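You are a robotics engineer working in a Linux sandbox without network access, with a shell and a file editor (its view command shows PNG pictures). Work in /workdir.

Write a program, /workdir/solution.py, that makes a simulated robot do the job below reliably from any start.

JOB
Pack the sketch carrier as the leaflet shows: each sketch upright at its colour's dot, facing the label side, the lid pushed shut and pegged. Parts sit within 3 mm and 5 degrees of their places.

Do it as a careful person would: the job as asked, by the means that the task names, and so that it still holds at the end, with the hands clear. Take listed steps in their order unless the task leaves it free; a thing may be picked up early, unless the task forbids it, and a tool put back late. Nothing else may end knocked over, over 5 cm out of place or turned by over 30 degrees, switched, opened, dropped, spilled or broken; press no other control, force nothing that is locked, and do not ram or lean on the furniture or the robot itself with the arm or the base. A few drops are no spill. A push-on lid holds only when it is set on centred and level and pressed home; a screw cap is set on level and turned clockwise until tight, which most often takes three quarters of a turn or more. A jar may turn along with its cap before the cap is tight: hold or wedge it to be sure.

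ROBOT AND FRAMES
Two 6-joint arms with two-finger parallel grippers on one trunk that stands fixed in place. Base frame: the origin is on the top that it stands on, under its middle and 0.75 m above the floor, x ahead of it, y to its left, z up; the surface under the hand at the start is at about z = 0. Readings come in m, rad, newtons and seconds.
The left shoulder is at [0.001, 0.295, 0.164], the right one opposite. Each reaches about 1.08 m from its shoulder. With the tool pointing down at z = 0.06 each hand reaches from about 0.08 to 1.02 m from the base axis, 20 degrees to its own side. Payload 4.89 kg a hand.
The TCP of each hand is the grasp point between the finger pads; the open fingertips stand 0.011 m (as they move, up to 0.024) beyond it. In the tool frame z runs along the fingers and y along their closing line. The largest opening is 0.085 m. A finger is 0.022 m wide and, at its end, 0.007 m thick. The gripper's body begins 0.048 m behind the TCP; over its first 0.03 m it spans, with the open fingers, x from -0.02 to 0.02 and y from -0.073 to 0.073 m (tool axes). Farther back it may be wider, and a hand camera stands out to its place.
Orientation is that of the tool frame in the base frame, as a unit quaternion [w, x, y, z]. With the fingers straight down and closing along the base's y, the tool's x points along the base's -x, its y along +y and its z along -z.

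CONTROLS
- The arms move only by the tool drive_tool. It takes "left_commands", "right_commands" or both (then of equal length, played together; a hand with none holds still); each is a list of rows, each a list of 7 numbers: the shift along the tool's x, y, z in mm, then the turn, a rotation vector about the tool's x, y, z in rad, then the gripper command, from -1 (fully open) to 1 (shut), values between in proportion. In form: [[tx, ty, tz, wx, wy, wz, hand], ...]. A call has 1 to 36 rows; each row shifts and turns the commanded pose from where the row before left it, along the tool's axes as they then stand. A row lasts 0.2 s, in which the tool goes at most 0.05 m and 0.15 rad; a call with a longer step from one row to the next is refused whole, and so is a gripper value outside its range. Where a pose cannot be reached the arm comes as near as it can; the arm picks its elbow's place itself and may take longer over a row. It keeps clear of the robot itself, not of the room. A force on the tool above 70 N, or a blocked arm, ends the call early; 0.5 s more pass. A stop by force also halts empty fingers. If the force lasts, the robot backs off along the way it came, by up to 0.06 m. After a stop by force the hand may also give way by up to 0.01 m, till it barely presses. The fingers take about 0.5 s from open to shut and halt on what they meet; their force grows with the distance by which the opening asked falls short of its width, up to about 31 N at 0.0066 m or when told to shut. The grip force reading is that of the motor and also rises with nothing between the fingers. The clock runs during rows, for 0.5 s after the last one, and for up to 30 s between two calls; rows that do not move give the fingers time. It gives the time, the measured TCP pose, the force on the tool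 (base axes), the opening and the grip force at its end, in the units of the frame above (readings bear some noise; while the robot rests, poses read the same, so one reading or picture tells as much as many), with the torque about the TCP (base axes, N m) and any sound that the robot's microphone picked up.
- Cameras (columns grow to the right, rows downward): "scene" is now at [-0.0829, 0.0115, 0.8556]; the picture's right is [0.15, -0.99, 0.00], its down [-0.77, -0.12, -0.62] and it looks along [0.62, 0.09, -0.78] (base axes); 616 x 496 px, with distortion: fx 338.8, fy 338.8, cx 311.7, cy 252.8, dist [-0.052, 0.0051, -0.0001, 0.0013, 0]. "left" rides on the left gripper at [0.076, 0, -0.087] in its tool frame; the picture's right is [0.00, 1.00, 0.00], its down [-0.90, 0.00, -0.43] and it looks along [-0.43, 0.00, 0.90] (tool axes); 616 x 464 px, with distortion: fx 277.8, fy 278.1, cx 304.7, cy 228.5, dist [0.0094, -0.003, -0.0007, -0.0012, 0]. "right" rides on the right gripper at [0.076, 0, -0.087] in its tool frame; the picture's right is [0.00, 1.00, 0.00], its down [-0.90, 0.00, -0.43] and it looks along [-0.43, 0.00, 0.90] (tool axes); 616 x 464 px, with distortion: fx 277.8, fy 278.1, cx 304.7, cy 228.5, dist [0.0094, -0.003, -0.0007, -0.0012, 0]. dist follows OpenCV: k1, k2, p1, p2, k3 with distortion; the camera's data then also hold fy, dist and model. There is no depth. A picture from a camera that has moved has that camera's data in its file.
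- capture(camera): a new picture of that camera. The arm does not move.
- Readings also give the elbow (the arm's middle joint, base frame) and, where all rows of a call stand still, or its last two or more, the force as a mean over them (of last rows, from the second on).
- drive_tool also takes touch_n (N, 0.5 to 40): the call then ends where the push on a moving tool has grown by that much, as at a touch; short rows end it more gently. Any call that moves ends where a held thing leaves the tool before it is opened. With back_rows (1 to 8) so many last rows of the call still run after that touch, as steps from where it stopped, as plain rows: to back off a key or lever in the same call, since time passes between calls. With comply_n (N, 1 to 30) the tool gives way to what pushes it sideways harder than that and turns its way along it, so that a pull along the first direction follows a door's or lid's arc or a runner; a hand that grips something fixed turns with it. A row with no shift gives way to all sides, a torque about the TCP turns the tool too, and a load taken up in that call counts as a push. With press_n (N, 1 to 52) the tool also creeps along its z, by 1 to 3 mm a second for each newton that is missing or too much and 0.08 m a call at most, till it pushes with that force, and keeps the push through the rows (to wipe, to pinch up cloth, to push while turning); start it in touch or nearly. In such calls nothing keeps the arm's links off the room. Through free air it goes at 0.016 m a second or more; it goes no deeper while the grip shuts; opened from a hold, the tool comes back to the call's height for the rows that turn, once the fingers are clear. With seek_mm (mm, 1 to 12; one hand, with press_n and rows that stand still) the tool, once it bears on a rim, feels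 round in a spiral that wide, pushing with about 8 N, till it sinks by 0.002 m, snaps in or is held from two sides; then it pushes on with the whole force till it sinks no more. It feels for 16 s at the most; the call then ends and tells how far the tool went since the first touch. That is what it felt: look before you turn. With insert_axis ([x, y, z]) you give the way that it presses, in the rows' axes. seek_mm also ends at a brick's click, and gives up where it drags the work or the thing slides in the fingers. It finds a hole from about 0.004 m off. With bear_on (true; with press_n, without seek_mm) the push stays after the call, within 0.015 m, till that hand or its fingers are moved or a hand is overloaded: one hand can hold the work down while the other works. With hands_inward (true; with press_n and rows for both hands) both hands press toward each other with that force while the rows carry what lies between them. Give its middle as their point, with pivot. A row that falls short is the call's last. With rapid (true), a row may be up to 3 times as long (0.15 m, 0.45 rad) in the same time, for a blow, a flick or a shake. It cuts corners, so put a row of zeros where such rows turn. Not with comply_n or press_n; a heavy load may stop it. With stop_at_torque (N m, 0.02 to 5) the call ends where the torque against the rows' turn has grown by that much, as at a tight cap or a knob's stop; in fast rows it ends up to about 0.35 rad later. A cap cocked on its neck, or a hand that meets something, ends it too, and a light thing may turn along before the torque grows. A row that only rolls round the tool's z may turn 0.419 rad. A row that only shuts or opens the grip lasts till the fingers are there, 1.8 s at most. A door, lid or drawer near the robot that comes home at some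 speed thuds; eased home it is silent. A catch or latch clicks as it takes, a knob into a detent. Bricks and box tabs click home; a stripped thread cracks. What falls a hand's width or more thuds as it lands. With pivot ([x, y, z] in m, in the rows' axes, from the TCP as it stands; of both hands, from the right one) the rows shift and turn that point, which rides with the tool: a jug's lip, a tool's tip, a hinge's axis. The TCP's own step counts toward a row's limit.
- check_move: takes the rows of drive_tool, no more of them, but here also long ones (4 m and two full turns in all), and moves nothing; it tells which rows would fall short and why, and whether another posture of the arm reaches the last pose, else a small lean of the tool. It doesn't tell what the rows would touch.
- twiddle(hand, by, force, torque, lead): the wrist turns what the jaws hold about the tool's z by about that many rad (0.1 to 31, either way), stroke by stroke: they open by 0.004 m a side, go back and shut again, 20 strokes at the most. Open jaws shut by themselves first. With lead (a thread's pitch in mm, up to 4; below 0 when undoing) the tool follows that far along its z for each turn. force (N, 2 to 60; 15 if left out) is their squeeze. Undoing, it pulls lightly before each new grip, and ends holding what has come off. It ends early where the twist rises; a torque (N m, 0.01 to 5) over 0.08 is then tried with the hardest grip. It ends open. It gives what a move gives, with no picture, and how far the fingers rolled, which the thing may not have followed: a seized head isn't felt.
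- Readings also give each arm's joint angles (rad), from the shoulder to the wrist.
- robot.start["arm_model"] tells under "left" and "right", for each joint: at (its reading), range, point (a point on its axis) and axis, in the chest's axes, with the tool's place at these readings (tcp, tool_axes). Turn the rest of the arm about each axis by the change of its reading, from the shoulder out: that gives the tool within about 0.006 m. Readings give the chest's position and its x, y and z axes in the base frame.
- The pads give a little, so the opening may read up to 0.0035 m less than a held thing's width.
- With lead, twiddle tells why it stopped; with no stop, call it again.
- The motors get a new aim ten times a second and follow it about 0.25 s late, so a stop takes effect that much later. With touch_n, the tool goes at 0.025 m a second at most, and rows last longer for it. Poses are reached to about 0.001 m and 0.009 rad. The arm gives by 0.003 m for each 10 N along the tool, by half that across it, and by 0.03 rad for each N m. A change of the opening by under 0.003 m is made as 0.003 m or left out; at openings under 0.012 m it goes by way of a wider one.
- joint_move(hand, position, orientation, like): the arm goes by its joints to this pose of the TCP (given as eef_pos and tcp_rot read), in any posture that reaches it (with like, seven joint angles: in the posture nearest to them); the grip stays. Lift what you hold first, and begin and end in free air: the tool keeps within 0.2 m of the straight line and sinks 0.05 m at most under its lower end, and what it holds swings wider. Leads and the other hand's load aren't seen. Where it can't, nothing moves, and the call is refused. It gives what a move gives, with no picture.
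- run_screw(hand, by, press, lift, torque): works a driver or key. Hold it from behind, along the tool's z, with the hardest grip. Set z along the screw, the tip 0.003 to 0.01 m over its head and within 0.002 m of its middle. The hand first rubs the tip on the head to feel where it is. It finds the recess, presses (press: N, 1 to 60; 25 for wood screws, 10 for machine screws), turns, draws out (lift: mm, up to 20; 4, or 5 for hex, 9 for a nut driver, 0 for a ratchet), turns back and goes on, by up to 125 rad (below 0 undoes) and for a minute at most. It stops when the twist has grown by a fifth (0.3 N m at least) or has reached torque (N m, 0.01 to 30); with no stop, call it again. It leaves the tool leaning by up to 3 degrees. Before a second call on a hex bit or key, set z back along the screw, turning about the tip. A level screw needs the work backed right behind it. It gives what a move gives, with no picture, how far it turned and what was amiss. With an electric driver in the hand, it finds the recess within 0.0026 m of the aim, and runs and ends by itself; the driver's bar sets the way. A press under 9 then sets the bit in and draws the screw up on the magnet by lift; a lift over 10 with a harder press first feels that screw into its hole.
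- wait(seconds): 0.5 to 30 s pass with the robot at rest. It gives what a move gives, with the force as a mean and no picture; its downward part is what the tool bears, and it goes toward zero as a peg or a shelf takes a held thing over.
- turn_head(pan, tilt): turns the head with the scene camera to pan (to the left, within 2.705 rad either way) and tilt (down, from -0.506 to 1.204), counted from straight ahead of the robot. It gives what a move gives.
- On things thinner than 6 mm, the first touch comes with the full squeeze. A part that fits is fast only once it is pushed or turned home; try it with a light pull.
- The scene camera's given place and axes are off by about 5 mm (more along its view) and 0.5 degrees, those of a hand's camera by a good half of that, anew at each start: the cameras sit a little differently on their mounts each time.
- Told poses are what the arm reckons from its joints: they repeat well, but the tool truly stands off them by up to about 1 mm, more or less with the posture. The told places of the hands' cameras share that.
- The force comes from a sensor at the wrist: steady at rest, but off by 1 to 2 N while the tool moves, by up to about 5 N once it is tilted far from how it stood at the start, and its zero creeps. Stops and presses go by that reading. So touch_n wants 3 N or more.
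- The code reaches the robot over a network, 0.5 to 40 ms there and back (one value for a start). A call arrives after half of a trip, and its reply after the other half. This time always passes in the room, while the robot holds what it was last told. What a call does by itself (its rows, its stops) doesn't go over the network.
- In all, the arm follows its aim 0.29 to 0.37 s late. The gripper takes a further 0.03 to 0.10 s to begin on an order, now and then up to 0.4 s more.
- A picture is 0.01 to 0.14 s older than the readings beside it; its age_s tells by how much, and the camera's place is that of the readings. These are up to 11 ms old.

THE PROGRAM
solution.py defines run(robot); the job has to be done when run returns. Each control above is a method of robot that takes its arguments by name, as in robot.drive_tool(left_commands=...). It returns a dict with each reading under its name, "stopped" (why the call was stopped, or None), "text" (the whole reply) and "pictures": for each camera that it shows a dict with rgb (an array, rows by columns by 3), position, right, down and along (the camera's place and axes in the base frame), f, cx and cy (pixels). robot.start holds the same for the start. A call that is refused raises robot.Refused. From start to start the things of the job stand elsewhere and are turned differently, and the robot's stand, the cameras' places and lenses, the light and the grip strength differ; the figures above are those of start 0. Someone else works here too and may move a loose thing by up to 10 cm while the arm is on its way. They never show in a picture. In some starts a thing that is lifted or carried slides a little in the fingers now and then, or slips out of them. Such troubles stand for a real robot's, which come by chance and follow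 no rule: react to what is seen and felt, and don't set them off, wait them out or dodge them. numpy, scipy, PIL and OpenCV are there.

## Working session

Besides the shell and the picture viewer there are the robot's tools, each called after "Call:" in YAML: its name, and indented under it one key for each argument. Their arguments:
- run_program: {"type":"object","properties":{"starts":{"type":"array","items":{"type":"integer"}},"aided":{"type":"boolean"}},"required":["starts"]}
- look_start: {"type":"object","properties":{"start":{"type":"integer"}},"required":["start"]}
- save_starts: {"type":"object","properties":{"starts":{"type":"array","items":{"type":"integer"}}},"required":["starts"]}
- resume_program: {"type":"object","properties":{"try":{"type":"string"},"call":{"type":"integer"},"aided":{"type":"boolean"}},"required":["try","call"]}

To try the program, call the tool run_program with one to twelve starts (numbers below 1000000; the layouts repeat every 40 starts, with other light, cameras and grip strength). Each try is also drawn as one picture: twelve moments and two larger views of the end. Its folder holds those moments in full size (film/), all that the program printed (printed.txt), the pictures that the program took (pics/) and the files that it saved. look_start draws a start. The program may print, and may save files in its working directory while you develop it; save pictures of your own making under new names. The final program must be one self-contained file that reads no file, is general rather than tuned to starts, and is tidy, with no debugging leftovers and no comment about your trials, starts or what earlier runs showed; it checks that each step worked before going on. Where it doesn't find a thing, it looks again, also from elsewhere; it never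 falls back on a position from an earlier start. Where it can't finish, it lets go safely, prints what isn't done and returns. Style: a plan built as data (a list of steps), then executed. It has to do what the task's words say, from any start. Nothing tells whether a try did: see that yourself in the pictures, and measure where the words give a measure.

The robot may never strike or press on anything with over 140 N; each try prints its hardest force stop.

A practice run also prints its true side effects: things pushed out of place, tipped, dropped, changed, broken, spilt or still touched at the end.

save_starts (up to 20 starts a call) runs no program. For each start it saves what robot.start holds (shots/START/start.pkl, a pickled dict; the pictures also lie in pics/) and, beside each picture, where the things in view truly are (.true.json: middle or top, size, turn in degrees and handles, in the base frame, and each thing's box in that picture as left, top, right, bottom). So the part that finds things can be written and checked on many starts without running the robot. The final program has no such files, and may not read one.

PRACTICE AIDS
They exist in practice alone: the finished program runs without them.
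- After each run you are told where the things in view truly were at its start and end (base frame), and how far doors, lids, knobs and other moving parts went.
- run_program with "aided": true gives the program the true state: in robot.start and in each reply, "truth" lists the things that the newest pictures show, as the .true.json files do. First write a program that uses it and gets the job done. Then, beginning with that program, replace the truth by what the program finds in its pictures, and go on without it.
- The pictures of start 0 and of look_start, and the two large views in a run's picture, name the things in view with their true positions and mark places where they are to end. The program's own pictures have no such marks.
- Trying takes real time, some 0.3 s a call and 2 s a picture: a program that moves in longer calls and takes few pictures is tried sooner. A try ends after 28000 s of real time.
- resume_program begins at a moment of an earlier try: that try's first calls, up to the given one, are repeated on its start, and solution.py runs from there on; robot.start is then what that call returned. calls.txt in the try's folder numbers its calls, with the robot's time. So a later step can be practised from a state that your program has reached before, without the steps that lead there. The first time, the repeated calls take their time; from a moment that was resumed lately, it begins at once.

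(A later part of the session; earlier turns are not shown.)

```bash
cd /workdir; cat src/k_sketches.py src/l_fallen.py
```

```text
# ---------------------------------------------------------------- packing a sketch

SKETCH_GRIP = Pose([0, 0, SKETCH_HEIGHT / 2 + 0.005], pointing(-90))


def slot_of(name):
    """Where a sketch is to end, in the carrier's frame."""
    return Pose([COLOURS[name].slot, SLOT_Y, SEAT_Z + SKETCH_HEIGHT / 2])


def sketch_spots(job, name):
    """Rough places where a sketch may be, from ever more pictures."""
    def pictures():
        yield job.scene()
        job.left.park()
        job.right.park()
        yield job.scene()
        yield from job.overviews()

    for view in pictures():
        spots = [spot for spot in spot_sketch(view, name) if np.linalg.norm(spot - job.carrier.origin) < 0.55]
        yield from spots[:2]


def beside(point, aside):
    return Pose(point + [aside, -0.03, 0], pointing(-90)).at_height(0.21)


def sight_standing(job, name, spots):
    """A close picture of a sketch that stands at one of the spots, and its pose with x toward the robot."""
    for near in spots:
        hand = job.use(job.hand_for(near))
        for aside in (-0.09, -0.14, -0.09):
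            if not hand.reaches(beside(near, aside)):
                continue
            view = hand.look_from(beside(near, aside), opening=0.015)
            sketch = find_sketch(view, name, near)
            if sketch is not None and sketch.axes[2, 2] > 0.9:
                off, near = np.linalg.norm((sketch.origin - near)[:2]), sketch.origin
                if off < 0.03:
                    return view, sketch
    raise Unseen("it doesn't show")


def locate_standing(job, name):
    """The pose of a sketch in its stand; at first sight, its painted face is sought on both sides and noted."""
    known = name in job.faces
    view, sketch = sight_standing(job, name, [job.stands[name].origin] if known else sketch_spots(job, name))
    ways_round = [sketch, sketch * flat_pose(0, 0, 180)]
    if not known:
        faces = [face_image(side, sketch) for side in (view, job.hand_for(sketch.origin).look_from(beside(sketch.origin, 0.1)))]
        painted = np.argmax([detail_of(face) for face in faces])
        job.faces[name], job.stands[name] = faces[painted], ways_round[painted]
    return max(ways_round, key=lambda pose: pose.axes[:, 0] @ job.stands[name].axes[:, 0])


def take_standing(job, name):
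    sketch = locate_standing(job, name)
    hand, grasp = job.use(job.hand_for(sketch.origin)), sketch * SKETCH_GRIP
    if abs(sketch.axes[2, 0]) < 0.07:
        pinch = grasp.point([0, 0, 0.015])
        grasp = Pose(pinch, about("z", sketch.yaw) @ about("x", np.degrees(np.arcsin(sketch.axes[2, 1])))) * Pose(0.015 * UP, SKETCH_GRIP.axes)
    hand.travel(grasp.backed(0.06), opening=0.04)
    hand.take(grasp, SKETCH_THICKNESS)
    hand.lift()
    return hand


def take_sketch(job, name):
    try:
        return take_standing(job, name)
    except Unseen:
        if name not in job.faces:
            raise
    return take_fallen(job, name)


def lower_into_slot(hand, seat):
    """Takes the held sketch past the high wall, then the rail, then the ribs; tells whether it got down.

    seat is the hand's pose with the sketch home.
    """
    def bottom_at(z, toward_rail=0.0):
        return seat.shifted(seat.axes[:, 0] * toward_rail).raised(z - SEAT_Z)

    hand.move(bottom_at(RIM_Z + 0.012, 0.003), step=0.015)
    if hand.move(bottom_at(RAIL_Z + 0.005, 0.003), step=0.003, touch=4):
        return False
    hand.move(bottom_at(RAIL_Z + 0.005), step=0.002, still=1)
    if hand.move(bottom_at(0.096), step=0.002, touch=4):
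        return False
    if not hand.move(bottom_at(SEAT_Z + 0.008), step=0.005, touch=7):
        hand.move(bottom_at(SEAT_Z - 0.004), step=0.002, touch=4)
    return hand.pose.origin[2] < seat.origin[2] + 0.014


def insert_sketch(job, hand, name):
    hover = slot_of(name).shifted([0, -0.010, 0.128]) * SKETCH_GRIP
    for across, along in [(0, 0), (0, 0.001), (0, -0.001), (0.001, 0), (-0.001, 0), (0, 0.002), (0, -0.002)]:
        view = job.watch_carrier(hand, hover)
        hand.check_grip()
        grip = held_sketch(view, hand.pose * SKETCH_GRIP.inverse()).inverse() * hand.pose
        if lower_into_slot(hand, job.carrier * slot_of(name).shifted([across, along, 0]) * grip):
            return hand.release(0.007, 0.04, -0.0012 * job.carrier.axes[:, 0])
        hand.move(hand.aim.at_height(Hand.TRAVEL_Z), step=0.015)
    raise Trouble("it doesn't go into its slot")


def sketch_is_packed(job, hand, name):
    view = job.watch_carrier(hand, Pose([COLOURS[name].slot, 0, 0.21], pointing(-90)))
    return edge_shows(view, job.carrier * slot_of(name))


def pack_sketch(job, name):
    if job.first_go(name) or not sketch_is_packed(job, job.use(job.left), name):
        hand = take_sketch(job, name)
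        insert_sketch(job, hand, name)
        hand.move(hand.aim.raised(0.02), opening=0.06)
        if not sketch_is_packed(job, hand, name):
            raise Trouble("it isn't in its slot")
    job.packed.add(name)


# ---------------------------------------------------------------- picking up a fallen sketch
# Its edges are counted in quarter turns from the picture's top.

SURE = 0.68
SLANTS = [(0, 0.016), (15, 0.014), (25, 0.012), (35, 0.011), (45, 0.009)]
TIP_UP, CARRY_Z = 25, 0.29
Pinch = namedtuple("Pinch", "merit pose opening held")
Tilting = namedtuple("Tilting", "merit pose press edge pinches")


def edge_frame(sketch, edge):
    """The frame in the middle of an edge, with z pointing away from the sketch."""
    return sketch * Pose(np.zeros(3), about("x", 90 * edge)) * Pose(UP * SKETCH_HALF[2 - edge % 2])


def turned_up(sketch):
    return sketch if sketch.axes[2, 0] > 0 else sketch * flat_pose(0, 0, 180)


def fallen_spots(job, name):
    """Rough poses of a dropped sketch, from pictures of ever more of the space that it may have got to."""
    stand = job.stands[name].origin
    for share, lean in [(0.3, [0, 0]), (0.9, [0, 0]), (0.3, [0.5, 0]), (0.3, [-0.5, 0]), (-0.3, [0, 0]), (0.5, [0, 0.6]), (0.5, [0, -0.6]), (1.6, [0, 0])]:
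        point = stand + share * (job.carrier.origin - stand)
        hand = job.use(job.hand_for(point))
        pose = hand.facing(point, [*lean, 1], 0.4)
        if pose is not None:
            view = hand.look_from(pose, opening=0.015)
            job.see_carrier(view)
            sketch, sureness = find_fallen(view, name, job.faces[name], point, 0.22)
            if sureness > 0.5:
                yield sketch


def sight_fallen(job, name, sketch, obstacles):
    """The sketch's pose from two close looks that agree; or None."""
    hand, fits = job.use(job.hand_for(sketch.origin)), []
    for aside in [(0, 0), (0.6, 0), (-0.6, 0), (0, 0.6), (0, -0.6)]:
        pose = hand.facing(sketch.origin, turned_up(sketch).axes[:, 0] + [*aside, 1], 0.25)
        if pose is None or clearance(obstacles, pose, 0.015) < 0.015:
            continue
        seen, sureness = find_fallen(hand.look_from(pose, opening=0.015), name, job.faces[name], sketch.origin, 0.06, [sketch])
        if sureness < SURE:
            continue
        sketch = turned_up(seen)
        for earlier in fits:
            for miss in ways_up(earlier.inverse() * sketch):
                if np.linalg.norm(miss.origin) < 0.005 and np.linalg.norm(turn_of(miss.axes)) < 0.12:
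                    return earlier.nudged(np.r_[miss.origin, turn_of(miss.axes)] / 2)
        fits.append(sketch)
    return None


def drawback(job, pose):
    """Grows with earlier goes from about this pose, and with a wrist so far ahead that the upper arm leans over the leaflet."""
    goes = sum(np.exp(-np.sum((pose.backed(0.1).origin - tried.backed(0.1).origin) ** 2) / 0.05 ** 2)
               * (pose.axes[:, 1] @ tried.axes[:, 1]) ** 4 for tried in job.tried)
    return 0.01 * goes + 0.1 * max(0, pose.backed(0.26).origin[0] - job.carrier.origin[0] - 0.15)


def best_first(options, count=20):
    return sorted(options, key=lambda option: -option.merit)[:count]


def pinches(job, sketch, obstacles):
    """Ways to get one finger under a raised edge and the other over it, with the tool steeper than the sketch."""
    for edge, offset, (slant, depth) in itertools.product(range(4), (0, 0.36, -0.36, 0.72, -0.72), SLANTS):
        wedge = depth * np.tan(np.radians(slant))
        opening = wedge + SKETCH_THICKNESS + 0.011
        frame = edge_frame(sketch, edge) * Pose([0, offset * SKETCH_HALF[1 + edge % 2], 0])
        for yaw in (-90, 90):
            grip = Pose(UP * (finger_reach(opening) - depth), pointing(yaw))
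            pose = frame * Pose(np.zeros(3), about("y", slant)) * grip.shifted([wedge / 2, 0, 0])
            if pose.axes[2, 2] < -0.5 and lowest_gripper_z(pose, opening) > BOARD_Z + 0.002:
                room = min(clearance(obstacles, pose, opening), clearance(obstacles, pose.backed(0.025), opening), 0.008)
                if room > 0.002:
                    merit = room - 0.00012 * slant - 0.002 * abs(offset) - drawback(job, pose)
                    yield Pinch(merit, pose, opening, (frame * grip).inverse() * sketch)


def can_pinch(hand, pinch):
    return hand.reaches(pinch.pose.backed(0.025), pinch.pose)


def close_on(job, hand, pinch):
    job.tried.append(pinch.pose)
    hand.travel(pinch.pose.backed(0.025), pinch.pose, opening=pinch.opening)
    hand.reach_for(pinch.pose)
    hand.move(opening=0.0, still=4)


def pinch_raised_edge(job, sketch, obstacles):
    """Shuts a hand on a sketch that has an edge off the board; gives the hand and its pinch, or None."""
    for pinch in best_first(pinches(job, sketch, obstacles)):
        hand = job.use(job.hand_for(pinch.pose.backed(0.2).origin))
        if can_pinch(hand, pinch):
            close_on(job, hand, pinch)
            return hand, pinch
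    return None


def swung(sketch, edge, degrees):
    """The motion that shoves a long edge of a lying sketch a little and raises it, with the opposite edge as the hinge."""
    hinge = edge_frame(sketch, edge) * Pose([-SKETCH_HALF[0], 0, -SKETCH_HEIGHT])
    return hinge * Pose(-UP * (0.003 + 0.00024 * degrees), about("y", degrees)) * hinge.inverse()


def tiltings(job, sketch, obstacles):
    """Ways for one hand to tip up a lying sketch, with a finger on its face and the other against an edge."""
    for edge, offset, yaw in itertools.product((0, 2), (-0.015, 0.015), (-90, 90)):
        frame = edge_frame(sketch, edge) * Pose([SKETCH_HALF[0], offset, -0.0395], about("y", 88))
        press, swing = frame * Pose(UP * finger_reach(0.085), pointing(yaw)), swung(sketch, edge, TIP_UP)
        room = min(clearance(obstacles, press, 0.085), clearance(obstacles, swing * press, 0.085), 0.008)
        options = best_first(pinches(job, swing * sketch, np.r_[obstacles, gripper_points(swing * press, 0.085)])) if room > 0.002 else []
        if options:
            yield Tilting(room + options[0].merit - drawback(job, swing * press), swing * press, press, edge, options)


def tip_up(job, hand, sketch, tilting):
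    """Tips up a lying sketch; gives how much higher than thought it lay."""
    job.tried.append(tilting.pose)
    press = tilting.press
    hand.move(press.raised(0.03), press.raised(0.01), step=0.015)
    if not hand.move(press.raised(-0.015), step=0.002, touch=4) or hand.pose.origin[2] > press.origin[2] + 0.005:
        raise Trouble("the fingers don't come down on it")
    felt = Pose(UP * (hand.pose.origin[2] - press.origin[2]))
    shoved = press.shifted(-0.003 * edge_frame(sketch, tilting.edge).axes[:, 2])
    hand.move(felt * swung(sketch, tilting.edge, 0) * shoved, felt * swung(sketch, tilting.edge, 0) * shoved.raised(-0.005), step=0.003)
    hand.move(*(felt * swung(sketch, tilting.edge, angle) * shoved.raised(-0.005) for angle in np.linspace(5, TIP_UP, 5)), step=0.006)
    if hand.read("ft_force")[2] < 3:
        raise Trouble("it doesn't tip up")
    return felt.raised(0.002)


def tip_up_and_pinch(job, sketch, obstacles):
    """Lets one hand tip up a sketch that lies flat, and shuts the other on it; gives that hand and its pinch, or None."""
    options = best_first(tiltings(job, sketch, obstacles))
    for tilting, helper in itertools.product(options, (job.hand_for(sketch.origin), job.other(job.hand_for(sketch.origin)))):
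        hand, above = job.other(job.use(helper)), tilting.pose.raised(0.025)
        if not helper.reaches(above, tilting.press, tilting.pose):
            continue
        helper.travel(above, tilting.press, tilting.pose, opening=0.085, still=2)
        pinch = next((pinch for pinch in tilting.pinches if can_pinch(hand, pinch)), None)
        if pinch is not None:
            close_on(job, hand, pinch._replace(pose=tip_up(job, helper, sketch, tilting) * pinch.pose))
            helper.move(helper.aim.backed(0.06), step=0.015)
            helper.park()
            return hand, pinch
    return None


def held_out(job, hand, held, yaw):
    """The pose in which a hand holds a sketch out to the other one."""
    axes = pointing(yaw, 45 * np.sign(yaw) * hand.outward)
    place = [max(job.carrier.origin[0] + 0.03, 0.56), job.carrier.origin[1] + 0.18, 0.2]
    return Pose(place - axes @ held.origin, axes)


def inspect_held(job, hand, name, held):
    """The sketch's pose in the hand's frame, from a look at its painted face by the other hand's camera."""
    other = job.other(hand)
    yaws = sorted((-90, 90), key=lambda yaw: (held_out(job, hand, held, yaw) * held).axes[0, 0])
    for lean, yaw in itertools.product((0.35, 0.7), yaws):
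        job.use(hand).travel(held_out(job, hand, held, yaw))
        hand.check_grip()
        guess = hand.pose * held
        pose = other.facing(guess.origin, [-0.9, lean * other.outward, 1], 0.27)
        sketch = None if pose is None else find_held(other.look_from(pose, opening=0.015), job.faces[name], guess)
        if sketch is not None:
            seen = hand.pose.inverse() * sketch
            return Pose(seen.origin * [1, 0, 1], seen.axes)
    raise Trouble("its painted face doesn't show")


def hand_over(job, hand, held):
    """Passes a sketch on, to be taken by its top edge or else by a side; gives its pose in the new grip."""
    other, offers = job.other(hand), []
    for yaw, edge in itertools.product((-90, 90), range(4)):
        pose = held_out(job, hand, held, yaw)
        frame = edge_frame(pose * held, edge)
        if frame.axes[:, 2] @ unit(UP + [0, other.outward, 0]) > 0.7:
            offers.append((min(edge, 4 - edge), pose, frame.backed(SKETCH_HALF[2]) * SKETCH_GRIP))
    _, pose, grasp = min(offers, key=lambda offer: offer[0])
    job.use(hand).travel(pose)
    other.travel(grasp.backed(0.05), grasp, opening=0.03)
    hand.check_grip()
    other.take(grasp, SKETCH_THICKNESS)
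    other.picked_at = grasp.raised(BOARD_Z - lowest_z(pose * held))
    hand.release(0.03, 0.05)
    hand.park()
    return grasp.inverse() * pose * held


def locate_fallen(job, name):
    """The pose of a dropped sketch, and points on the things round it."""
    for other in COLOURS:
        if other not in job.stands:
            with contextlib.suppress(Unseen):
                job.stands[other] = sight_standing(job, other, sketch_spots(job, other))[1]
    for rough in fallen_spots(job, name):
        obstacles = obstacle_points(job, name, rough.origin)
        sketch = sight_fallen(job, name, rough, obstacles)
        if sketch is not None:
            return sketch, obstacles
    raise Unseen("it doesn't show")


def take_fallen(job, name):
    """Picks up a dropped sketch and passes it from hand to hand till one has it by its top edge."""
    sketch, obstacles = locate_fallen(job, name)
    taken = pinch_raised_edge(job, sketch, obstacles) or tip_up_and_pinch(job, sketch, obstacles)
    if taken is None:
        raise Trouble("there is no room for the fingers round it")
    hand, held = taken[0], taken[1].held
    hand.check_grip()
    hand.lift(CARRY_Z)
    for _ in range(6):
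        held = inspect_held(job, hand, name, held)
        off = held * SKETCH_GRIP
        if np.linalg.norm(off.origin) < 0.005 and np.linalg.norm(turn_of(off.axes)) < 0.05:
            job.use(hand).picked_at = job.stands[name] * SKETCH_GRIP
            return hand
        hand, held = job.other(hand), hand_over(job, hand, held)
    raise Trouble("it can't be turned upright")
```

```bash
cd /workdir; cat src/f_peg.py src/e_lid.py; cat dev/exp_inject.py dev/exp_peg.py dev/build.py; ls runs | tail -30
```

```text
# ---------------------------------------------------------------- finding the peg
# The peg's frame has its origin in the middle of the head, and z away from the pin.

PEG_RADIUS, PEG_LENGTH, PEG_STANDING_HEIGHT = 0.008, 0.032, 0.024
PEG_HOME = Pose([0, HOLE_Y, 0.121])
PEG_SURFACE = np.array([[radius * np.cos(angle), radius * np.sin(angle), z]
                        for radius, z in [(0.0061, 0.008), (0.008, 0.0053), (0.008, -0.006), (0.0022, -0.023)]
                        for angle in np.linspace(0, 2 * np.pi, 32, endpoint=False)])
COMPASS = np.array([[np.cos(angle), np.sin(angle)] for angle in np.linspace(0, 2 * np.pi, 24, endpoint=False)]).T


def above_ground(values):
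    """How far each cell of a patch lies above the level of those round it."""
    ground = cv2.medianBlur(np.clip(values * 100 + 50, 0, 255).astype(np.uint8), 81)
    return values - (ground / 100 - 0.5)


def brass_outlines(view, middle, reach):
    """The outlines, in pixels, of the peg-sized patches of brass within reach of a point."""
    step = 0.0005
    image, points = view.patch(Pose(middle), reach + 0.02, reach + 0.02, step)
    red, green, blue = cv2.split(logged(cv2.GaussianBlur(image, (0, 0), 1)))
    brassy = above_ground(2 * green - blue - red) * (red > green - 0.05)
    near_brass = cv2.dilate((brassy > 0.3).astype(np.uint8), ring(0, 15).astype(bool).astype(np.uint8), iterations=2) > 0
    glare = (above_ground(green - 4) > 0.12) & (green > np.log(222))
    for outline, _ in blobs(((brassy > 0.17) | glare) & near_brass, 300, 7):
        size = np.array(cv2.minAreaRect(outline)[1]) * step
        if 0.011 < size.min() < 0.03 and size.max() < 0.055:
            yield view.project(points[tuple(outline.astype(int).T[::-1])])


def fit_peg(sightings, guess, freedom):
    """By how far the peg misses its outlines in some pictures, and the pose near a guess in which it fills them best."""
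    def misses(values):
        surface = guess.nudged(values[:6] * freedom).point(PEG_SURFACE)
        gaps = [((view.project(surface) @ COMPASS).max(0) - (outline @ COMPASS).max(0))
                * 1000 * np.linalg.norm(guess.origin - view.pose.origin) / view.focal[0] for view, outline in sightings]
        return np.r_[np.concatenate(gaps) + values[6], 0.1 * values[:6], 2 * values[6]]

    fit = least_squares(misses, np.zeros(7), loss="soft_l1", f_scale=0.5, max_nfev=25)
    return np.sqrt(np.mean(fit.fun ** 2)) / 1000, guess.nudged(fit.x[:6] * freedom)


def fit_any_peg(sightings, floor):
    """As fit_peg, for a peg that stands on its pin, stands on its head or lies, at about the height floor.

    Two pictures also tell its height and its slope; the less likely attitudes count as worse fits.
    """
    view, outline = sightings[-1]
    middle = view.onto((outline.min(0) + outline.max(0)) / 2, floor + 0.015)[0]
    rise, lying = 0.01 * (len(sightings) > 1), [about("z", yaw) @ about("y", 90) for yaw in range(0, 360, 90)]
    guesses = [(0.0, np.eye(3), PEG_STANDING_HEIGHT, [0.01, 0.01, rise, 0, 0, 0]), (0.0004, about("x", 180), PEG_RADIUS, [0.01, 0.01, rise, 0, 0, 0])]
    guesses += [(0.0002 + 0.03 * free, axes, PEG_RADIUS, [free, 0.01, 0.01, 0.5, 20 * free, 0]) for axes in lying for free in {0, rise}]
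    fits = []
    for doubt, axes, height, freedom in guesses:
        miss, pose = fit_peg(sightings, Pose(middle, axes).at_height(floor + height), np.array(freedom))
        fits.append((miss + doubt, pose))
    return min(fits, key=lambda fit: fit[0])


def find_peg(view, near, reach, floor_at):
    """The rough poses and the outlines of what could be the peg, the likeliest first.

    floor_at tells the height of what shows at a pixel of a picture.
    """
    fits = [(*fit_any_peg([(view, outline)], floor_at(view, outline.mean(0))), outline) for outline in brass_outlines(view, near, reach)]
    return [(pose, outline) for miss, pose, outline in sorted(fits, key=lambda fit: fit[0]) if miss < 0.0018]


def peg_shows(view, peg, within):
    """Whether a picture shows the peg in this pose, give or take a shift."""
    freedom = 0.01 * np.r_[np.abs(peg.axes[2]) < 0.8, 0, 0, 0]
    fits = [fit_peg([(view, outline)], peg, freedom) for outline in brass_outlines(view, peg.origin, 0.02)]
    return any(miss < 0.0012 and np.linalg.norm(pose.origin - peg.origin) < within for miss, pose in fits)


# ---------------------------------------------------------------- finding the lid
# The lid's frame has its origin on top of the handle, x along the handle and y toward the peg hole.

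HANDLE_HALF = np.array([0.026, 0.009, 0.0105])
HANDLE_HEIGHT = 0.024
LID_HALF_WIDTH, LID_FRONT, LID_BACK = 0.072, -0.0925, 0.0525
LID_SHUT = Pose([0, 0.0225, RAIL_Z + HANDLE_HEIGHT])


def handle_edges(eye):
    return box_edges(HANDLE_HALF, eye, 0.003, -UP * HANDLE_HALF[2])


def handle_colour(view):
    red, green, blue = cv2.split(logged(view.softened))
    warmth = red - green - 0.45 * (green - blue)
    return (warmth > np.median(warmth[:300]) + 0.11) & (green > blue - 0.05) & (red - green < 0.68)


def fit_handle(view, mask, guess, freedom):
    """The handle's pose near a guess, and how well the picture bears it out (0 to 1)."""
    pose, share = fit_edges(view, guess, handle_edges, freedom, (6, 4, 2.5, 1.5))
    top = view.project(pose.point(np.stack(np.meshgrid(np.linspace(-0.022, 0.022, 12), [-0.005, 0, 0.005], 0), -1)[:, :, 0]))
    return pose, share * view.sample(top, mask.astype(np.float32)).mean()


def plate_tint(view):
    return logged(view.rgb) @ np.float32([-1, 0.6, 0.4])


def plate_evidence(view, lid):
    """How much greener the picture is inside the clear plate's outline than outside it."""
    tint = plate_tint(view)
    along = np.linspace(-0.06, 0.06, 25)
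    sides = [(np.c_[along, np.full(25, y)], [0, np.sign(y)]) for y in (LID_FRONT, LID_BACK)]
    sides += [(np.c_[np.full(8, x), np.linspace(-0.086, -0.058, 8)], [np.sign(x), 0]) for x in (-LID_HALF_WIDTH, LID_HALF_WIDTH)]
    steps = []
    for points, outward in sides:
        places = points[:, None] + np.outer([-0.008, -0.006, -0.004, 0.004, 0.006, 0.008], outward)
        pixels = view.project(lid.point(np.dstack([places, np.full(places.shape[:2], -2 * HANDLE_HALF[2])])))
        values = view.sample(pixels, tint)
        steps += list((values[:, :3].mean(1) - values[:, 3:].mean(1)) * view.inside(pixels).all(1))
    return np.mean(np.clip(np.array(steps) / 0.04, -1, 1))


def find_lid(view, barred, floor=BOARD_Z):
    """The pose of the lid, if it shows lying at about the height floor, and not at a barred point."""
    mask = handle_colour(view)
    best, best_score = None, 0.0
    for outline, _ in blobs(mask, 50)[:25]:
        middle, size, angle = cv2.minAreaRect(view.onto(outline, floor + 0.018)[:, :2].astype(np.float32))
        if not (0.042 < max(size) < 0.080 and 0.013 < min(size) < 0.042) or barred(view.onto(outline.mean(0), RIM_Z)[0]):
            continue
        guess = flat_pose(*middle, angle + 90 * (size[1] > size[0]), floor + HANDLE_HEIGHT)
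        pose, share = fit_handle(view, mask, guess, [0.005, 0.005, 0, 0, 0, 0.1])
        ways = sorted(((plate_evidence(view, lid), lid) for lid in (pose, pose * flat_pose(0, 0, 180))), key=lambda way: way[0])
        evidence, lid = ways[1]
        if share > 0.3 and evidence > 0.25 and evidence > ways[0][0] + 0.2 and share + evidence > best_score:
            best, best_score = lid, share + evidence
    return best


def held_lid(view, expected):
    """The pose of the lid between the fingers, set right along its handle by the plate's edge under the camera."""
    side = np.sign(expected.inverse().point(view.pose.origin)[0])
    edge = expected * Pose([side * LID_HALF_WIDTH, -0.02, -2 * HANDLE_HALF[2]])
    tint, points = view.patch(edge, 0.009, 0.05, 0.0002, cv2.GaussianBlur(plate_tint(view), (0, 0), 1))
    steps = np.median(side * (tint[:, :-10] - tint[:, 10:]), 0)
    across = edge.inverse().point(points[0, steps.argmax() + 5])[0]
    return expected * Pose([across, 0, 0]) if steps.max() > 0.02 else expected


def find_lid_in_groove(view, carrier):
    """The pose of the lid, if it shows anywhere along its groove."""
    mask = handle_colour(view)
    cover, points = view.patch(carrier * LID_SHUT.shifted([0, 0.06, 0]), 0.022, 0.075, 0.001, mask.astype(np.float32))
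    bands = np.convolve(cover.mean(1), np.r_[[-0.5] * 4, [1] * 16, [-0.5] * 4] / 16, "same")
    guess = Pose(points[bands.argmax()].mean(0), carrier.axes)
    lid, share = fit_handle(view, mask, guess, [0.002, 0.005, 0, 0, 0, 0.01])
    return lid if share > 0.3 else None

def _carry_and_drop(h, goals, steps, share):
    poses = [h.aim]
    for g, s in zip(goals, steps):
        poses += next(ways(poses[-1], g, s))
    n = max(3, int(round(share * (len(poses) - 1))))
    poses = poses[:n + 3]
    rows = []
    for i, (a, b) in enumerate(zip(poses, poses[1:])):
        r = a.inverse() * b
        rows.append([*(1000 * r.origin), *turn_of(r.axes), 1.0 if i < n else 0.75])
    rows += [[0] * 6 + [0.75]] * 3
    h.reply = h.robot.drive_tool(**{f"{h.side}_commands": np.array(rows, float).tolist()})
    h.aim, h.opening, h.picked_at = h.pose, 0.02, None
    return n, len(poses)
_old_take = take_standing
_DROPPED = set(); _RNG = []
def take_standing(job, name):
    if name in _DROPPED: return _old_take(job, name)
    if not _RNG: _RNG.append(np.random.default_rng(int(abs(job.left.mount[0]) * 1e9)))
    old = Hand.lift
    def lift(h, *a):
        _DROPPED.add(name)
        hover = job.carrier * slot_of(name).shifted([0, -0.010, 0.128]) * SKETCH_GRIP
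        _log("DROP", name, _carry_and_drop(h, [h.aim.at_height(0.24), hover], [0.025, 0.045], _RNG[0].uniform(0.45, 0.85)))
        raise Trouble("injected drop")
    Hand.lift = lift
    try: return _old_take(job, name)
    finally: Hand.lift = old
GOES = 4
PLAN = [s for s in PLAN if "lid" not in s.what]
_oc = carry_out
def carry_out(job, step):
    ok = _oc(job, step); _log("RESULT", step.what, ok)
    return ok

GOES = 5
SEED, ROUNDS = 1, 5
def _old_run(robot):
    robot.start["pictures"] = {c: robot.r.capture(camera=c)["pictures"][c] for c in ("left", "right")}
    job = Job(robot)
    for step in PLAN[:3]: carry_out(job, step)
    c = job.carrier.origin
    for n, (x, y) in zip(["blue", "pink", "orange", "yellow", "green", "purple"], [(x, y) for y in (-0.22, 0.355) for x in (-0.074, 0.036, 0.146)]):
        job.stands[n] = Pose([c[0] + x, c[1] + y, 0.056]); job.packed.add(n)
    job.lid = job.carrier * LID_SHUT
    rng = np.random.default_rng(SEED)
    for k in range(ROUNDS + 1):
        t0 = job.right.reply["clock"]
        ok = carry_out(job, PLAN[-2]); print("RESULT peg", k, ok, round(job.right.reply["clock"] - t0))
        if not ok or k == ROUNDS: return
        h = job.use(job.right); job.tried.clear()
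        g = (job.carrier * PEG_HOME) * Pose(UP * PEG_DEPTH, pointing(90))
        h.travel(g.backed(0.04), opening=0.03); h.take(g, 0.016); h.lift()
        p = job.carrier.origin + [rng.uniform(0.10, 0.15), rng.uniform(-0.15, 0.0), 0]
        if k == 3: p = job.carrier.origin + [0.01, -0.03, 0]
        h.travel(Pose(p, pointing(90, rng.uniform(-12, 12))).at_height(0.2 if k == 3 else 0.12))
        h.move(h.aim.raised(0.05), step=0.025, opening=0.03); h.picked_at = None
        _log("DROP"); h.park()
import sys,glob
s=''.join(open(f).read() for f in sorted(glob.glob('/workdir/src/[a-z]_*.py')))
for extra in sys.argv[1:]: s+=open(f'/workdir/dev/{extra}.py').read()
compile(s,'solution.py','exec')
open('/workdir/solution.py','w').write(s); print(len(s.splitlines()),'lines')
020_start3
020_start5
021_start13
021_start2
021_start23
021_start27
021_start6
022_start2
023_start2
024_start2
025_start2
026_start2
027_start2
028_start2
029_start2
029_start6
030_start29
030_start30
030_start31
030_start32
030_start33
030_start34
030_start35
030_start36
030_start37
030_start38
030_start39
031_start38
032_start38
033_start38
```

```bash
cd /workdir; cat dev/hook.py; cat dev/lg.py dev/ll.sh; cat dev/ed.py; nproc
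```

```text
# ======== dev hook
import pickle, sys, traceback
np.set_printoptions(suppress=True, precision=1, linewidth=250)
_LOG = open("log.txt", "w")
_N = [0]; _T = {}
_old_print = print
def _log(*a): _old_print(*a, file=_LOG, flush=True)
def print(*a): _old_print(*a); _log("PRINT", *a)
def _short(n): return n.replace(' sea sketch','').replace('sketch carrier ','').replace('sketch ','').replace('sliding ','').replace('locking ','')
def _who():
    names = [f.name for f in traceback.extract_stack()[:-2]]
    return "/".join([n for n in names[names.index("carry_out") + 1:] if n not in ("travel", "look_from", "_move", "<genexpr>", "new", "take_fallen", "carry_out", "pack_sketch", "take_sketch", "look", "use", "capture")][-3:]) if "carry_out" in names else ""
def _pp(p): return f"{p.origin*1000} y{p.yaw:.1f} t{np.degrees(np.arcsin(p.axes[2,0])):.1f},{np.degrees(np.arcsin(p.axes[2,1])):.1f}" if p is not None else None
_old_move = Hand.move
def _move(self, *goals, **k):
    try:
        return _old_move(self, *goals, **k)
    finally:
        r = self.reply; g = goals[-1] if goals else self.aim
        st = (r["stopped"] or "")
        st = "TOUCH" if "as much as was asked" in st else st[:90]
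        _log(f"{r['clock']:6.1f} {self.side[0]} {_who()} {g.origin*1000} e{(self.pose.origin-g.origin)*1000} r{np.degrees(turn_of(self.pose.axes@g.axes.T))} F{self.read('ft_force')} gap{self.gap*1000:.1f} {st} {r.get('heard') or ''}")
Hand.move = _move
class _Spy:
    def __init__(self, robot): self.r = robot; self.start = robot.start; self.Refused = robot.Refused; self.job = None
    def __getattr__(self, n): return getattr(self.r, n)
    def check_move(self, **k):
        r = self.r.check_move(**k)
        if "fall short" in r["text"]: _log("      CHECK", _who(), r["text"][:150])
        return r
    def joint_move(self, **k):
        _log("      JOINT_MOVE"); return self.r.joint_move(**k)
    def capture(self, camera):
        r = self.r.capture(camera=camera); p = dict(r["pictures"][camera]); _N[0] += 1
        p["rgb"] = np.array(p["rgb"]); p["truth"] = r.get("truth")
        if camera != "scene":
            h = getattr(self.job, camera); p["mount"] = h.mount; p["tcp"] = (h.pose.origin, h.pose.axes)
        pickle.dump(p, open(f"p{_N[0]:03d}.pkl", "wb"))
        now = {_short(t["name"]): t for t in p["truth"] or []}
        changed = [f"{n} {np.array(t['centre'])*1000} y{t.get('yaw')} t{t.get('tilt')}" for n, t in now.items() if n in list(COLOURS) + ["lid", "peg", "carrier", "leaflet"] and (n not in _T or (_T[n]["centre"], _T[n].get("yaw"), _T[n].get("tilt")) != (t["centre"], t.get("yaw"), t.get("tilt")))]
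        _T.update(now)
        _log(f"   PIC {_N[0]} {camera} {_who()} TRUTH", "; ".join(changed))
        return r
def _wrap(name, show):
    old = globals()[name]
    def new(*a, **k):
        r = old(*a, **k); _log("     ", name, show(r, *a)); return r
    globals()[name] = new
_wrap("fit_carrier", lambda r, v, d: f"{len(d)} {_pp(r)}")
_wrap("find_sketch", lambda r, *a: _pp(r))
_wrap("find_fallen", lambda r, *a: f"{r[1]:.2f} {_pp(r[0])} " + (f"n{r[0].axes[:,0]*100} top{r[0].axes[:,2]*100}" if r[0] else ""))
_wrap("sight_fallen", lambda r, *a: _pp(r))
_wrap("inspect_held", lambda r, j, h, n, g: f"{r.origin*1000} top{r.axes[:,2]*100} guess {g.origin*1000} {g.axes[:,2]*100}")
_wrap("held_sketch", lambda r, v, e: f"{_pp(r)} d{(r.origin-e.origin)*1000}")
_wrap("find_lid", lambda r, *a: _pp(r))
_wrap("find_lid_in_groove", lambda r, v, c: r and _pp(c.inverse() * r))
_wrap("find_peg", lambda r, *a: [f"{p.origin*1000} a{p.axes[:,2]*100}" for p, _ in r])
_wrap("peg_shows", lambda r, *a: r)
_wrap("sight_peg", lambda r, *a: r and f"{r.origin*1000} a{r.axes[:,2]*100}")
_wrap("locate_peg", lambda r, *a: f"{r[0].side} merit {r[1].merit*1000:.1f} open {r[1].opening*1000:.0f} axis {r[1].held.axes[:,2]*100} held {r[1].held.origin*1000} back {-r[1].pose.axes[:,2]*100}")
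_wrap("edge_shows", lambda r, *a: r)
_wrap("spot_sketch", lambda r, v, n: n + " " + " | ".join(str(p*1000) for p in r))
_wrap("fit_mount", lambda r, *a: f"{r[0]*1000} {_pp(r[1])} {r[2]:.2f}")
_old_init = Job.__init__
def _init(self, robot): _old_init(self, robot); robot.job = self
Job.__init__ = _init
_old_carry = carry_out
def carry_out(job, step):
    _log("=====", step.what); return _old_carry(job, step)
_old_run = run
def run(robot):
    _old_run(_Spy(robot))
_wrap("held_lid", lambda r, v, e: f"d{(e.inverse()*r).origin*1000}")
import sys,re
# lg.py run [pattern]: condensed log
pat=sys.argv[2] if len(sys.argv)>2 else r'DROP|PRINT|RESULT pack|  sight_fallen|  inspect_held|JOINT'
for i,l in enumerate(open(f'/workdir/runs/{sys.argv[1]}/log.txt')):
    if re.search(pat,l): print(i,re.sub(r' +',' ',l.rstrip())[:230])
#!/bin/bash
# ll.sh run from to ...
r=$1; shift
while [ $# -gt 0 ]; do sed -n "$(($1+1)),$(($2+1))p" /workdir/runs/$r/log.txt | sed -E 's/ +/ /g; s/take_fallen\///; s/new\///; s/\[ /[/g; s/ \]/]/g' | cut -c1-${W:-200}; echo --; shift 2; done
def sub(f,a,b):
    f='/workdir/src/'+f; s=open(f).read(); assert s.count(a)==1,(f,a,s.count(a)); open(f,'w').write(s.replace(a,b))
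def between(f,a,b,new):
    f='/workdir/src/'+f; s=open(f).read(); i=s.index(a); j=s.index(b,i) if b else len(s); open(f,'w').write(s[:i]+new+s[j:])
2
```

```bash
cd /workdir; cat src/c_carrier.py src/d_sketch.py
```

```text
# ---------------------------------------------------------------- finding the carrier

def dot_place(name):
    return np.array([COLOURS[name].slot, DOT_Y, RAIL_Z])


def dot_row(view, middle, reach):
    """The carrier's rough pose, from the best row of coloured dots within reach of middle."""
    step = 0.001
    image, points = view.patch(Pose([middle[0], middle[1], RAIL_Z]), reach, reach, step)
    image = logged(image)
    contrast = cv2.filter2D(image, -1, ring(0, 2.5)) - cv2.filter2D(image, -1, ring(5.5, 7.5))
    scores, spots = {}, {}
    for name, colour in COLOURS.items():
        tint = np.array(colour.tint, np.float32)
        amount = contrast @ tint / (tint @ tint)
        rest = np.linalg.norm(contrast - amount[..., None] * tint, axis=2) / np.linalg.norm(tint)
        match = np.minimum(amount, 1) - rest
        spots[name] = [points[tuple(place)] for place in peaks(match, 0.15, 12)]
        scores[name] = np.clip(cv2.dilate(match, np.ones((3, 3))) / 0.5, 0, 1)
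    best, best_score = None, 2.6
    for first, second in itertools.combinations(COLOURS, 2):
        apart = COLOURS[first].slot - COLOURS[second].slot
        for a, b in itertools.product(spots[first], spots[second]):
            if abs(np.linalg.norm(a - b) - apart) > 0.0015 + 0.03 * apart:
                continue
            axes = about("z", heading(a - b))
            pose = Pose((a + b - axes @ (dot_place(first) + dot_place(second))) / 2, axes)
            cells = np.round((pose.point([dot_place(name) for name in COLOURS]) - points[0, 0]) / step).astype(int)
            if cells[:, :2].min() < 0 or cells[:, :2].max() >= len(image):
                continue
            score = sum(scores[name][cell[1], cell[0]] for name, cell in zip(COLOURS, cells)) + apart
            if score > best_score:
                best, best_score = pose, score
    return best


def disc_centre(view, frame, radius, tint):
    """The middle of a disc of the given tint near the frame's origin, or None if it is not whole."""
    step = 0.00025
    image, points = view.patch(frame, radius + 0.005, radius + 0.005, step)
    centre = frame.origin
    for _ in range(4):
        distance = np.linalg.norm(points - centre, axis=2)
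        around = np.median(image[(distance > radius + 0.0012) & (distance < radius + 0.0028)], 0)
        within = np.median(image[distance < radius * 0.6], 0)
        change, seen = within - around, logged(within) - logged(around)
        if np.linalg.norm(change) < 12 or unit(seen) @ unit(np.array(tint)) < 0.7:
            return None
        share = (image - around) @ change / (change @ change)
        stray = np.linalg.norm(image - around - share[..., None] * change, axis=2) / np.linalg.norm(change)
        weight = np.clip((share - 0.3) / 0.4, 0, 1) * (distance < radius + 0.0012) * (stray < 0.6)
        if weight.sum() < 10:
            return None
        centre = np.tensordot(weight, points, 2) / weight.sum()
        if np.linalg.norm(centre - frame.origin) > 0.003:
            return None
    size = np.sqrt(weight.sum() / np.pi) * step
    return centre if abs(size / radius - 1) < 0.12 else None


def dot_pixels(view, rough):
    """The pixel at the middle of each dot that shows whole."""
    found = {}
    for name, colour in COLOURS.items():
        centre = disc_centre(view, rough * Pose(dot_place(name)), DOT_RADIUS, colour.tint)
        if centre is not None:
            found[name] = view.project(centre)
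    return found


def fit_carrier(view, dots):
    """The carrier's pose from its dots' pixels; a dot that is off the row is left out."""
    dots = dict(dots)
    while len(dots) >= 3:
        slots = np.array([COLOURS[name].slot for name in dots])
        points = view.onto(list(dots.values()), RAIL_Z)
        along, middle = np.polyfit(slots, points, 1)
        misses = np.linalg.norm(points - middle - slots[:, None] * along, axis=1)
        if misses.max() < 0.0003 + 0.001 * np.linalg.norm(middle - view.pose.origin):
            axes = about("z", heading(along))
            return Pose(points.mean(0) - axes @ [slots.mean(), DOT_Y, RAIL_Z], axes)
        del dots[list(dots)[misses.argmax()]]
    return None


def find_dots(view, middle, reach):
    rough = dot_row(view, middle, reach)
    return {} if rough is None else dot_pixels(view, rough)


def fit_mount(sightings, carrier):
    """How a hand's camera truly sits, from pictures of the dots taken in several poses; and the worst miss."""
    spread = np.array([0.003] * 3 + [0.005] * 3 + [0.0015])

    def misses(values):
        pose = flat_pose(*values[7:])
        out = [0.15 * values[:7] / spread]
        for view, dots in sightings:
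            view.remount(values[:7])
            out.append((view.project(pose.point([dot_place(name) for name in dots])) - list(dots.values())).ravel())
        return np.concatenate(out)

    start = np.r_[np.zeros(7), carrier.origin[:2], carrier.yaw]
    fit = least_squares(misses, start, x_scale=np.r_[spread, 0.003, 0.003, 0.3], loss="soft_l1", f_scale=0.3)
    return fit.x[:7], flat_pose(*fit.x[7:]), np.percentile(np.abs(fit.fun[7:]), 90)
# ---------------------------------------------------------------- finding the sketches
# A sketch's frame has its origin in its middle, x out of the painted face and z to the picture's top.

SKETCH_HALF = np.array([SKETCH_THICKNESS, SKETCH_LENGTH, SKETCH_HEIGHT]) / 2
FACE_CELL, FACE_ROWS = 0.002, 30
PLAIN = 0.045


def lowest_z(sketch):
    return sketch.origin[2] - np.abs(sketch.axes[2]) @ SKETCH_HALF


def sketch_edges(eye):
    return box_edges(SKETCH_HALF, eye, 0.005)


def edges_above_stand(eye):
    points, directions = sketch_edges(eye)
    shown = (np.abs(points[:, 1]) > 0.042) | (points[:, 2] > 0)
    return points[shown], directions[shown]


def sketch_quads(view, name, bridge):
    for outline, area in blobs(view.painted(COLOURS[name].paint), 120, bridge)[:30]:
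        quad = largest_quad(outline)
        if quad is not None and cv2.contourArea(quad) > 0.75 * area and area > 0.5 * cv2.contourArea(outline):
            yield quad


def facing_camera(view, origin, normal, top):
    normal = normal * np.sign(normal @ (view.pose.origin - origin))
    return Pose(origin, np.c_[normal, np.cross(top, normal), top])


def loose_guesses(view, quad):
    """The poses, in any attitude near the table, in which a sketch would fill the quad."""
    size = cv2.arcLength(quad, True) / 4
    for miss, face in rectangle_poses(view, quad, SKETCH_HALF[1], SKETCH_HALF[2])[:3]:
        distance = np.linalg.norm(face.origin - view.pose.origin)
        if miss < 1.5 + 0.1 * size and abs(face.origin[2] - 0.06) < 0.07 + 0.12 * distance:
            yield facing_camera(view, face.origin, face.axes[:, 2], face.axes[:, 1] * np.sign(face.axes[2, 1] + 1e-9))


def standing_guesses(view, quad):
    """The poses of a sketch that stands on the board with a side of the quad as its top edge."""
    corners = view.onto(quad, BOARD_Z + SKETCH_HEIGHT)
    for a, b in zip(corners, np.roll(corners, 1, 0)):
        if abs(np.linalg.norm(a - b) - SKETCH_LENGTH) < 0.025:
            pose = facing_camera(view, (a + b) / 2 - UP * SKETCH_HALF[2], unit(np.cross(a - b, UP)), UP)
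            if pose.axes[:, 0] @ (corners.mean(0) - a) > 0:
                yield pose


def lying_guesses(view, quad):
    """The poses of a sketch that lies on the board with a side of the quad as a long edge."""
    corners = view.onto(quad, BOARD_Z)
    for first in (0, 1):
        along = unit(corners[first] - corners[first + 1] + corners[first - 1] - corners[first - 2])
        yield facing_camera(view, corners.mean(0), UP, np.cross(along, UP))


def corner_miss(view, quad, sketch):
    """How far a sketch's corners would show from the quad's, as a share of the quad's size."""
    corners = view.project(sketch.point(SKETCH_HALF * [[0, y, z] for y in (-1, 1) for z in (-1, 1)]))
    return np.linalg.norm(corners[:, None] - quad, axis=2).min(1).mean() / (cv2.arcLength(quad, True) / 4)


def spot_sketch(view, name):
    """Rough places of the patches in a picture from afar that could be this sketch, the likeliest first."""
    spots = []
    for quad in sketch_quads(view, name, 5):
        guesses = [*standing_guesses(view, quad), *lying_guesses(view, quad)]
        misses = [corner_miss(view, quad, guess) - 0.05 * guess.axes[2, 2] for guess in guesses]
        spots.append((min(misses), guesses[np.argmin(misses)].origin))
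    return [place for miss, place in sorted(spots, key=lambda spot: spot[0]) if miss < 0.3]


def find_sketch(view, name, near):
    """The pose of a sketch that shows from close by, x toward the camera; or None."""
    starts = []
    for quad in itertools.chain(sketch_quads(view, name, 5), sketch_quads(view, name, 17)):
        starts += [(pose, edges_above_stand, [0.005, 0.005, 0, 0, 0.03, 0.05], 0.12)
                   for pose in standing_guesses(view, quad)]
        starts += [(pose, sketch_edges, [0.005] * 3 + [0.1] * 3, 0.0) for pose in loose_guesses(view, quad)]
    mask = view.painted(COLOURS[name].paint).astype(np.float32)
    best, best_score = None, 0.62
    for guess, edges, freedom, credit in starts:
        if np.linalg.norm(guess.origin - near) > 0.16:
            continue
        for depth in (0, -SKETCH_THICKNESS):
            pose, share = fit_edges(view, guess.nudged([depth, 0, 0, 0, 0, 0]), edges, freedom, (7, 4, 2.5, 1.5))
            cover = view.sample(view.project(face_points(view, pose)), mask).mean()
            if share + credit > best_score and lowest_z(pose) > -0.008 and cover > 0.3:
                best, best_score = pose, share + credit
    return best


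def face_points(view, sketch):
    """A grid of points on the face that the camera sees, the frame's top first."""
    side = np.sign(sketch.inverse().point(view.pose.origin)[0])
    across, down = np.meshgrid(np.arange(-29, 30) * FACE_CELL, np.arange(-21, 22) * FACE_CELL)
    return sketch.point(np.stack([np.full_like(down, side * SKETCH_HALF[0]), side * across, -down], -1))


def face_image(view, sketch):
    """The face that the camera sees, as far down as a stand leaves it free."""
    return logged(view.sample(view.project(face_points(view, sketch)[:FACE_ROWS]), view.softened))


def detail_of(face):
    """How busy a face is; a sketch's back stays under PLAIN."""
    detail = cv2.GaussianBlur(face, (0, 0), 1) - cv2.GaussianBlur(face, (0, 0), 4)
    return np.percentile(np.abs(detail).max(2), 80)


def relief(image, blur):
    """An image without its finest grain and its broad shading."""
    return cv2.GaussianBlur(image, (0, 0), blur) - cv2.GaussianBlur(image, (0, 0), 5 * blur)


def face_guesses(view, face, middle, reach):
    """The level poses within reach of middle in which the picture is most like a painted face."""
    wanted, matches = relief(face, 1.6)[4:-2:2, 4:-4:2], []
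    for yaw, z in itertools.product(range(0, 360, 10), (0.022, RIM_Z)):
        frame = Pose(middle, about("z", yaw) @ about("x", 180)).at_height(z)
        patch, points = view.patch(frame, reach + 0.06, reach + 0.06, 2 * FACE_CELL, view.softened)
        _, likeness, _, (column, row) = cv2.minMaxLoc(cv2.matchTemplate(relief(logged(patch), 0.8), wanted, cv2.TM_CCOEFF_NORMED))
        origin = points[row, column] + frame.axes @ [25 * FACE_CELL, 17 * FACE_CELL, 0]
        matches.append((likeness, facing_camera(view, origin, UP, -frame.axes[:, 1])))
    return [pose for _, pose in sorted(matches, key=lambda match: -match[0])[:4]]


def face_pattern(image, face, blur):
    """An image's relief as a unit vector, cut off where it is far stronger than that of the painted face."""
    values = np.tanh(relief(image, blur) / (1.5 * relief(face, blur).std())).ravel()
    return values / (np.linalg.norm(values) + 1e-6)


def fit_face(view, face, guess, freedom):
    """Moves a pose till the picture shows the painted face there; also tells how alike the two are (1 at best)."""
    for blur in (3, 1.5, 0.8):
        wanted = face_pattern(face, face, blur)

        def misses(change):
            seen = face_image(view, guess.nudged((change - 1) * freedom))
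            return np.r_[face_pattern(seen, face, blur) - wanted, 0.01 * (change - 1)]

        fit = least_squares(misses, np.ones(6), diff_step=0.05, max_nfev=8)
        guess = guess.nudged((fit.x - 1) * freedom)
    return guess, 1 - fit.cost


def ways_up(sketch):
    return [sketch, sketch * Pose(np.zeros(3), about("x", 180))]


def fit_painted_side(view, face, guess):
    """The pose of a sketch whose painted face shows, whichever way up the guess has it, and how sure that is."""
    freedom = np.array([0.02, 0.004, 0.004, 0.08, 0.15, 0.15])
    pose, likeness = max((fit_face(view, face, way, freedom) for way in ways_up(guess)), key=lambda fit: fit[1])
    pose, share = fit_edges(view, pose, sketch_edges, [0.003] * 3 + [0.05] * 3)
    return pose, min(likeness, (likeness + share) / 2)


def fit_plain_side(view, name, guess):
    """The pose of a sketch whose back shows, and how sure that is."""
    pose, share = fit_edges(view, guess.nudged([-SKETCH_HALF[0], 0, 0, 0, 0, 0]), sketch_edges, [0.005] * 3 + [0.1] * 3, (7, 4, 2.5, 1.5))
    cover = view.sample(view.project(face_points(view, pose)), view.painted(COLOURS[name].paint).astype(np.float32)).mean()
    return pose * flat_pose(0, 0, 180), share * cover * (detail_of(face_image(view, pose)) < 1.5 * PLAIN)


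def find_fallen(view, name, face, near, reach, guesses=()):
    """The pose of a sketch that lies or leans within reach of a point, and how sure that is; its top is open if its back shows."""
    guesses = [*guesses, *face_guesses(view, face, near, reach)]
    for quad in itertools.chain(sketch_quads(view, name, 5), sketch_quads(view, name, 17)):
        guesses += loose_guesses(view, quad)
    fits = [(None, 0.0)]
    for guess in guesses:
        if np.linalg.norm((guess.origin - near)[:2]) < 1.5 * reach:
            guess = facing_camera(view, guess.origin, guess.axes[:, 0], guess.axes[:, 2])
            fits += [fit_plain_side(view, name, guess)]
            fits += [fit_painted_side(view, face, guess)] if detail_of(face_image(view, guess)) > PLAIN else []
    return max((fit for fit in fits if fit[0] is None or -0.01 < lowest_z(fit[0]) < RIM_Z + 0.03), key=lambda fit: fit[1])


def find_held(view, face, guess):
    """The pose of a sketch near a guess and in its plane, if its painted face shows; or None."""
    guess = facing_camera(view, guess.origin, guess.axes[:, 0], guess.axes[:, 2])
    starts = [guess.nudged([0, y, z, turn, 0, 0]) for y, z, turn in [(0, 0, 0), *np.r_[np.eye(3), -np.eye(3)] * [0.008, 0.008, 0.17]]]
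    fits = [fit_edges(view, start, sketch_edges, [0.0005, 0.005, 0.005, 0.1, 0, 0], (7, 4, 2.5, 1.5)) for start in starts]
    pose, share = max(fits, key=lambda fit: fit[1])
    likeness = [face_pattern(face_image(view, way), face, 1.2) @ face_pattern(face, face, 1.2) for way in ways_up(pose)]
    return ways_up(pose)[np.argmax(likeness)] if share > 0.35 and max(likeness) > max(0.5, min(likeness) + 0.2) else None


def edge_shows(view, sketch):
    """Whether a thin strip shows where a sketch in this pose would have its top edge."""
    image = view.patch(sketch * Pose([0, 0.015, SKETCH_HALF[2]]), 0.006, 0.035, 0.0005)[0]
    contrast = np.minimum(*(np.linalg.norm(image[:, 8:17] - image[:, 8 + aside:17 + aside], axis=2) for aside in (-8, 8)))
    return np.mean(contrast.max(1) > 18) > 0.8


def strip_steps(view, pixel, half_width, kind):
    """Rows near a pixel where a strip down the picture begins (1), ends (-1) or changes (0), and how clearly."""
    rows = np.arange(-32, 32.1, 0.25)
    places = np.stack(np.meshgrid(pixel[0] + np.arange(-12, 12.1, 0.5), pixel[1] + rows), -1)
    image = cv2.GaussianBlur(logged(view.sample(places)), (0, 0), sigmaX=1, sigmaY=2)
    middle, *sides = (image[:, 17 + aside:32 + aside] for aside in (0, -2 * half_width, 2 * half_width))
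    if kind == 0:
        change = np.linalg.norm(middle[12:] - middle[:-12], axis=2) - np.minimum(*(np.linalg.norm(side[12:] - side[:-12], axis=2) for side in sides))
    else:
        shows = np.minimum(*(np.linalg.norm(middle - side, axis=2) for side in sides))
        change = kind * (shows[12:] - shows[:-12]) - np.minimum(shows[12:], shows[:-12]) / 2
    change = change.max(1, keepdims=True)
    return [(pixel[1] + rows[row + 6], change[row, 0]) for row, _ in peaks(change, 0.03, 4, 15)]


def held_sketch(view, expected):
    """The pose of a sketch between the fingers, which may have slid or turned in its own plane.

    The hand's camera looks along it; three of its corners show as steps in a strip down the picture.
    """
    side = np.sign(expected.inverse().point(view.pose.origin)[1])
    corners = SKETCH_HALF * [[0, side, -1], [0, side, 1], [0, -side, 1]]
    pixels = view.project(expected.point(corners))
    at_grip = Pose([0, 0, SKETCH_HALF[2] - 0.008])

    def moved(values):
        return expected * at_grip.nudged(np.r_[0, values * [0.0015, 0.004, 0.012], 0, 0]) * at_grip.inverse()

    slopes = np.array([view.project(moved(values).point(corners))[:, 1] - pixels[:, 1] for values in np.eye(3)]).T
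    steps = [strip_steps(view, *corner) + [(np.nan, 0.0)] for corner in zip(pixels, (4, 7, 4), (1, 0, -1))]
    fits = []
    for choice in itertools.product(*steps):
        rows, clearness = np.array(choice).T
        seen = np.isfinite(rows)
        terms, wanted = np.r_[slopes[seen] / 0.6, np.eye(3)], np.r_[(rows - pixels[:, 1])[seen] / 0.6, np.zeros(3)]
        values = np.linalg.lstsq(terms, wanted, rcond=None)[0]
        fits.append((np.sum(4 * np.tanh(clearness / 0.15)) - np.log1p((terms @ values - wanted) ** 2).sum(), values))
    return moved(max(fits, key=lambda fit: fit[0])[1])
```

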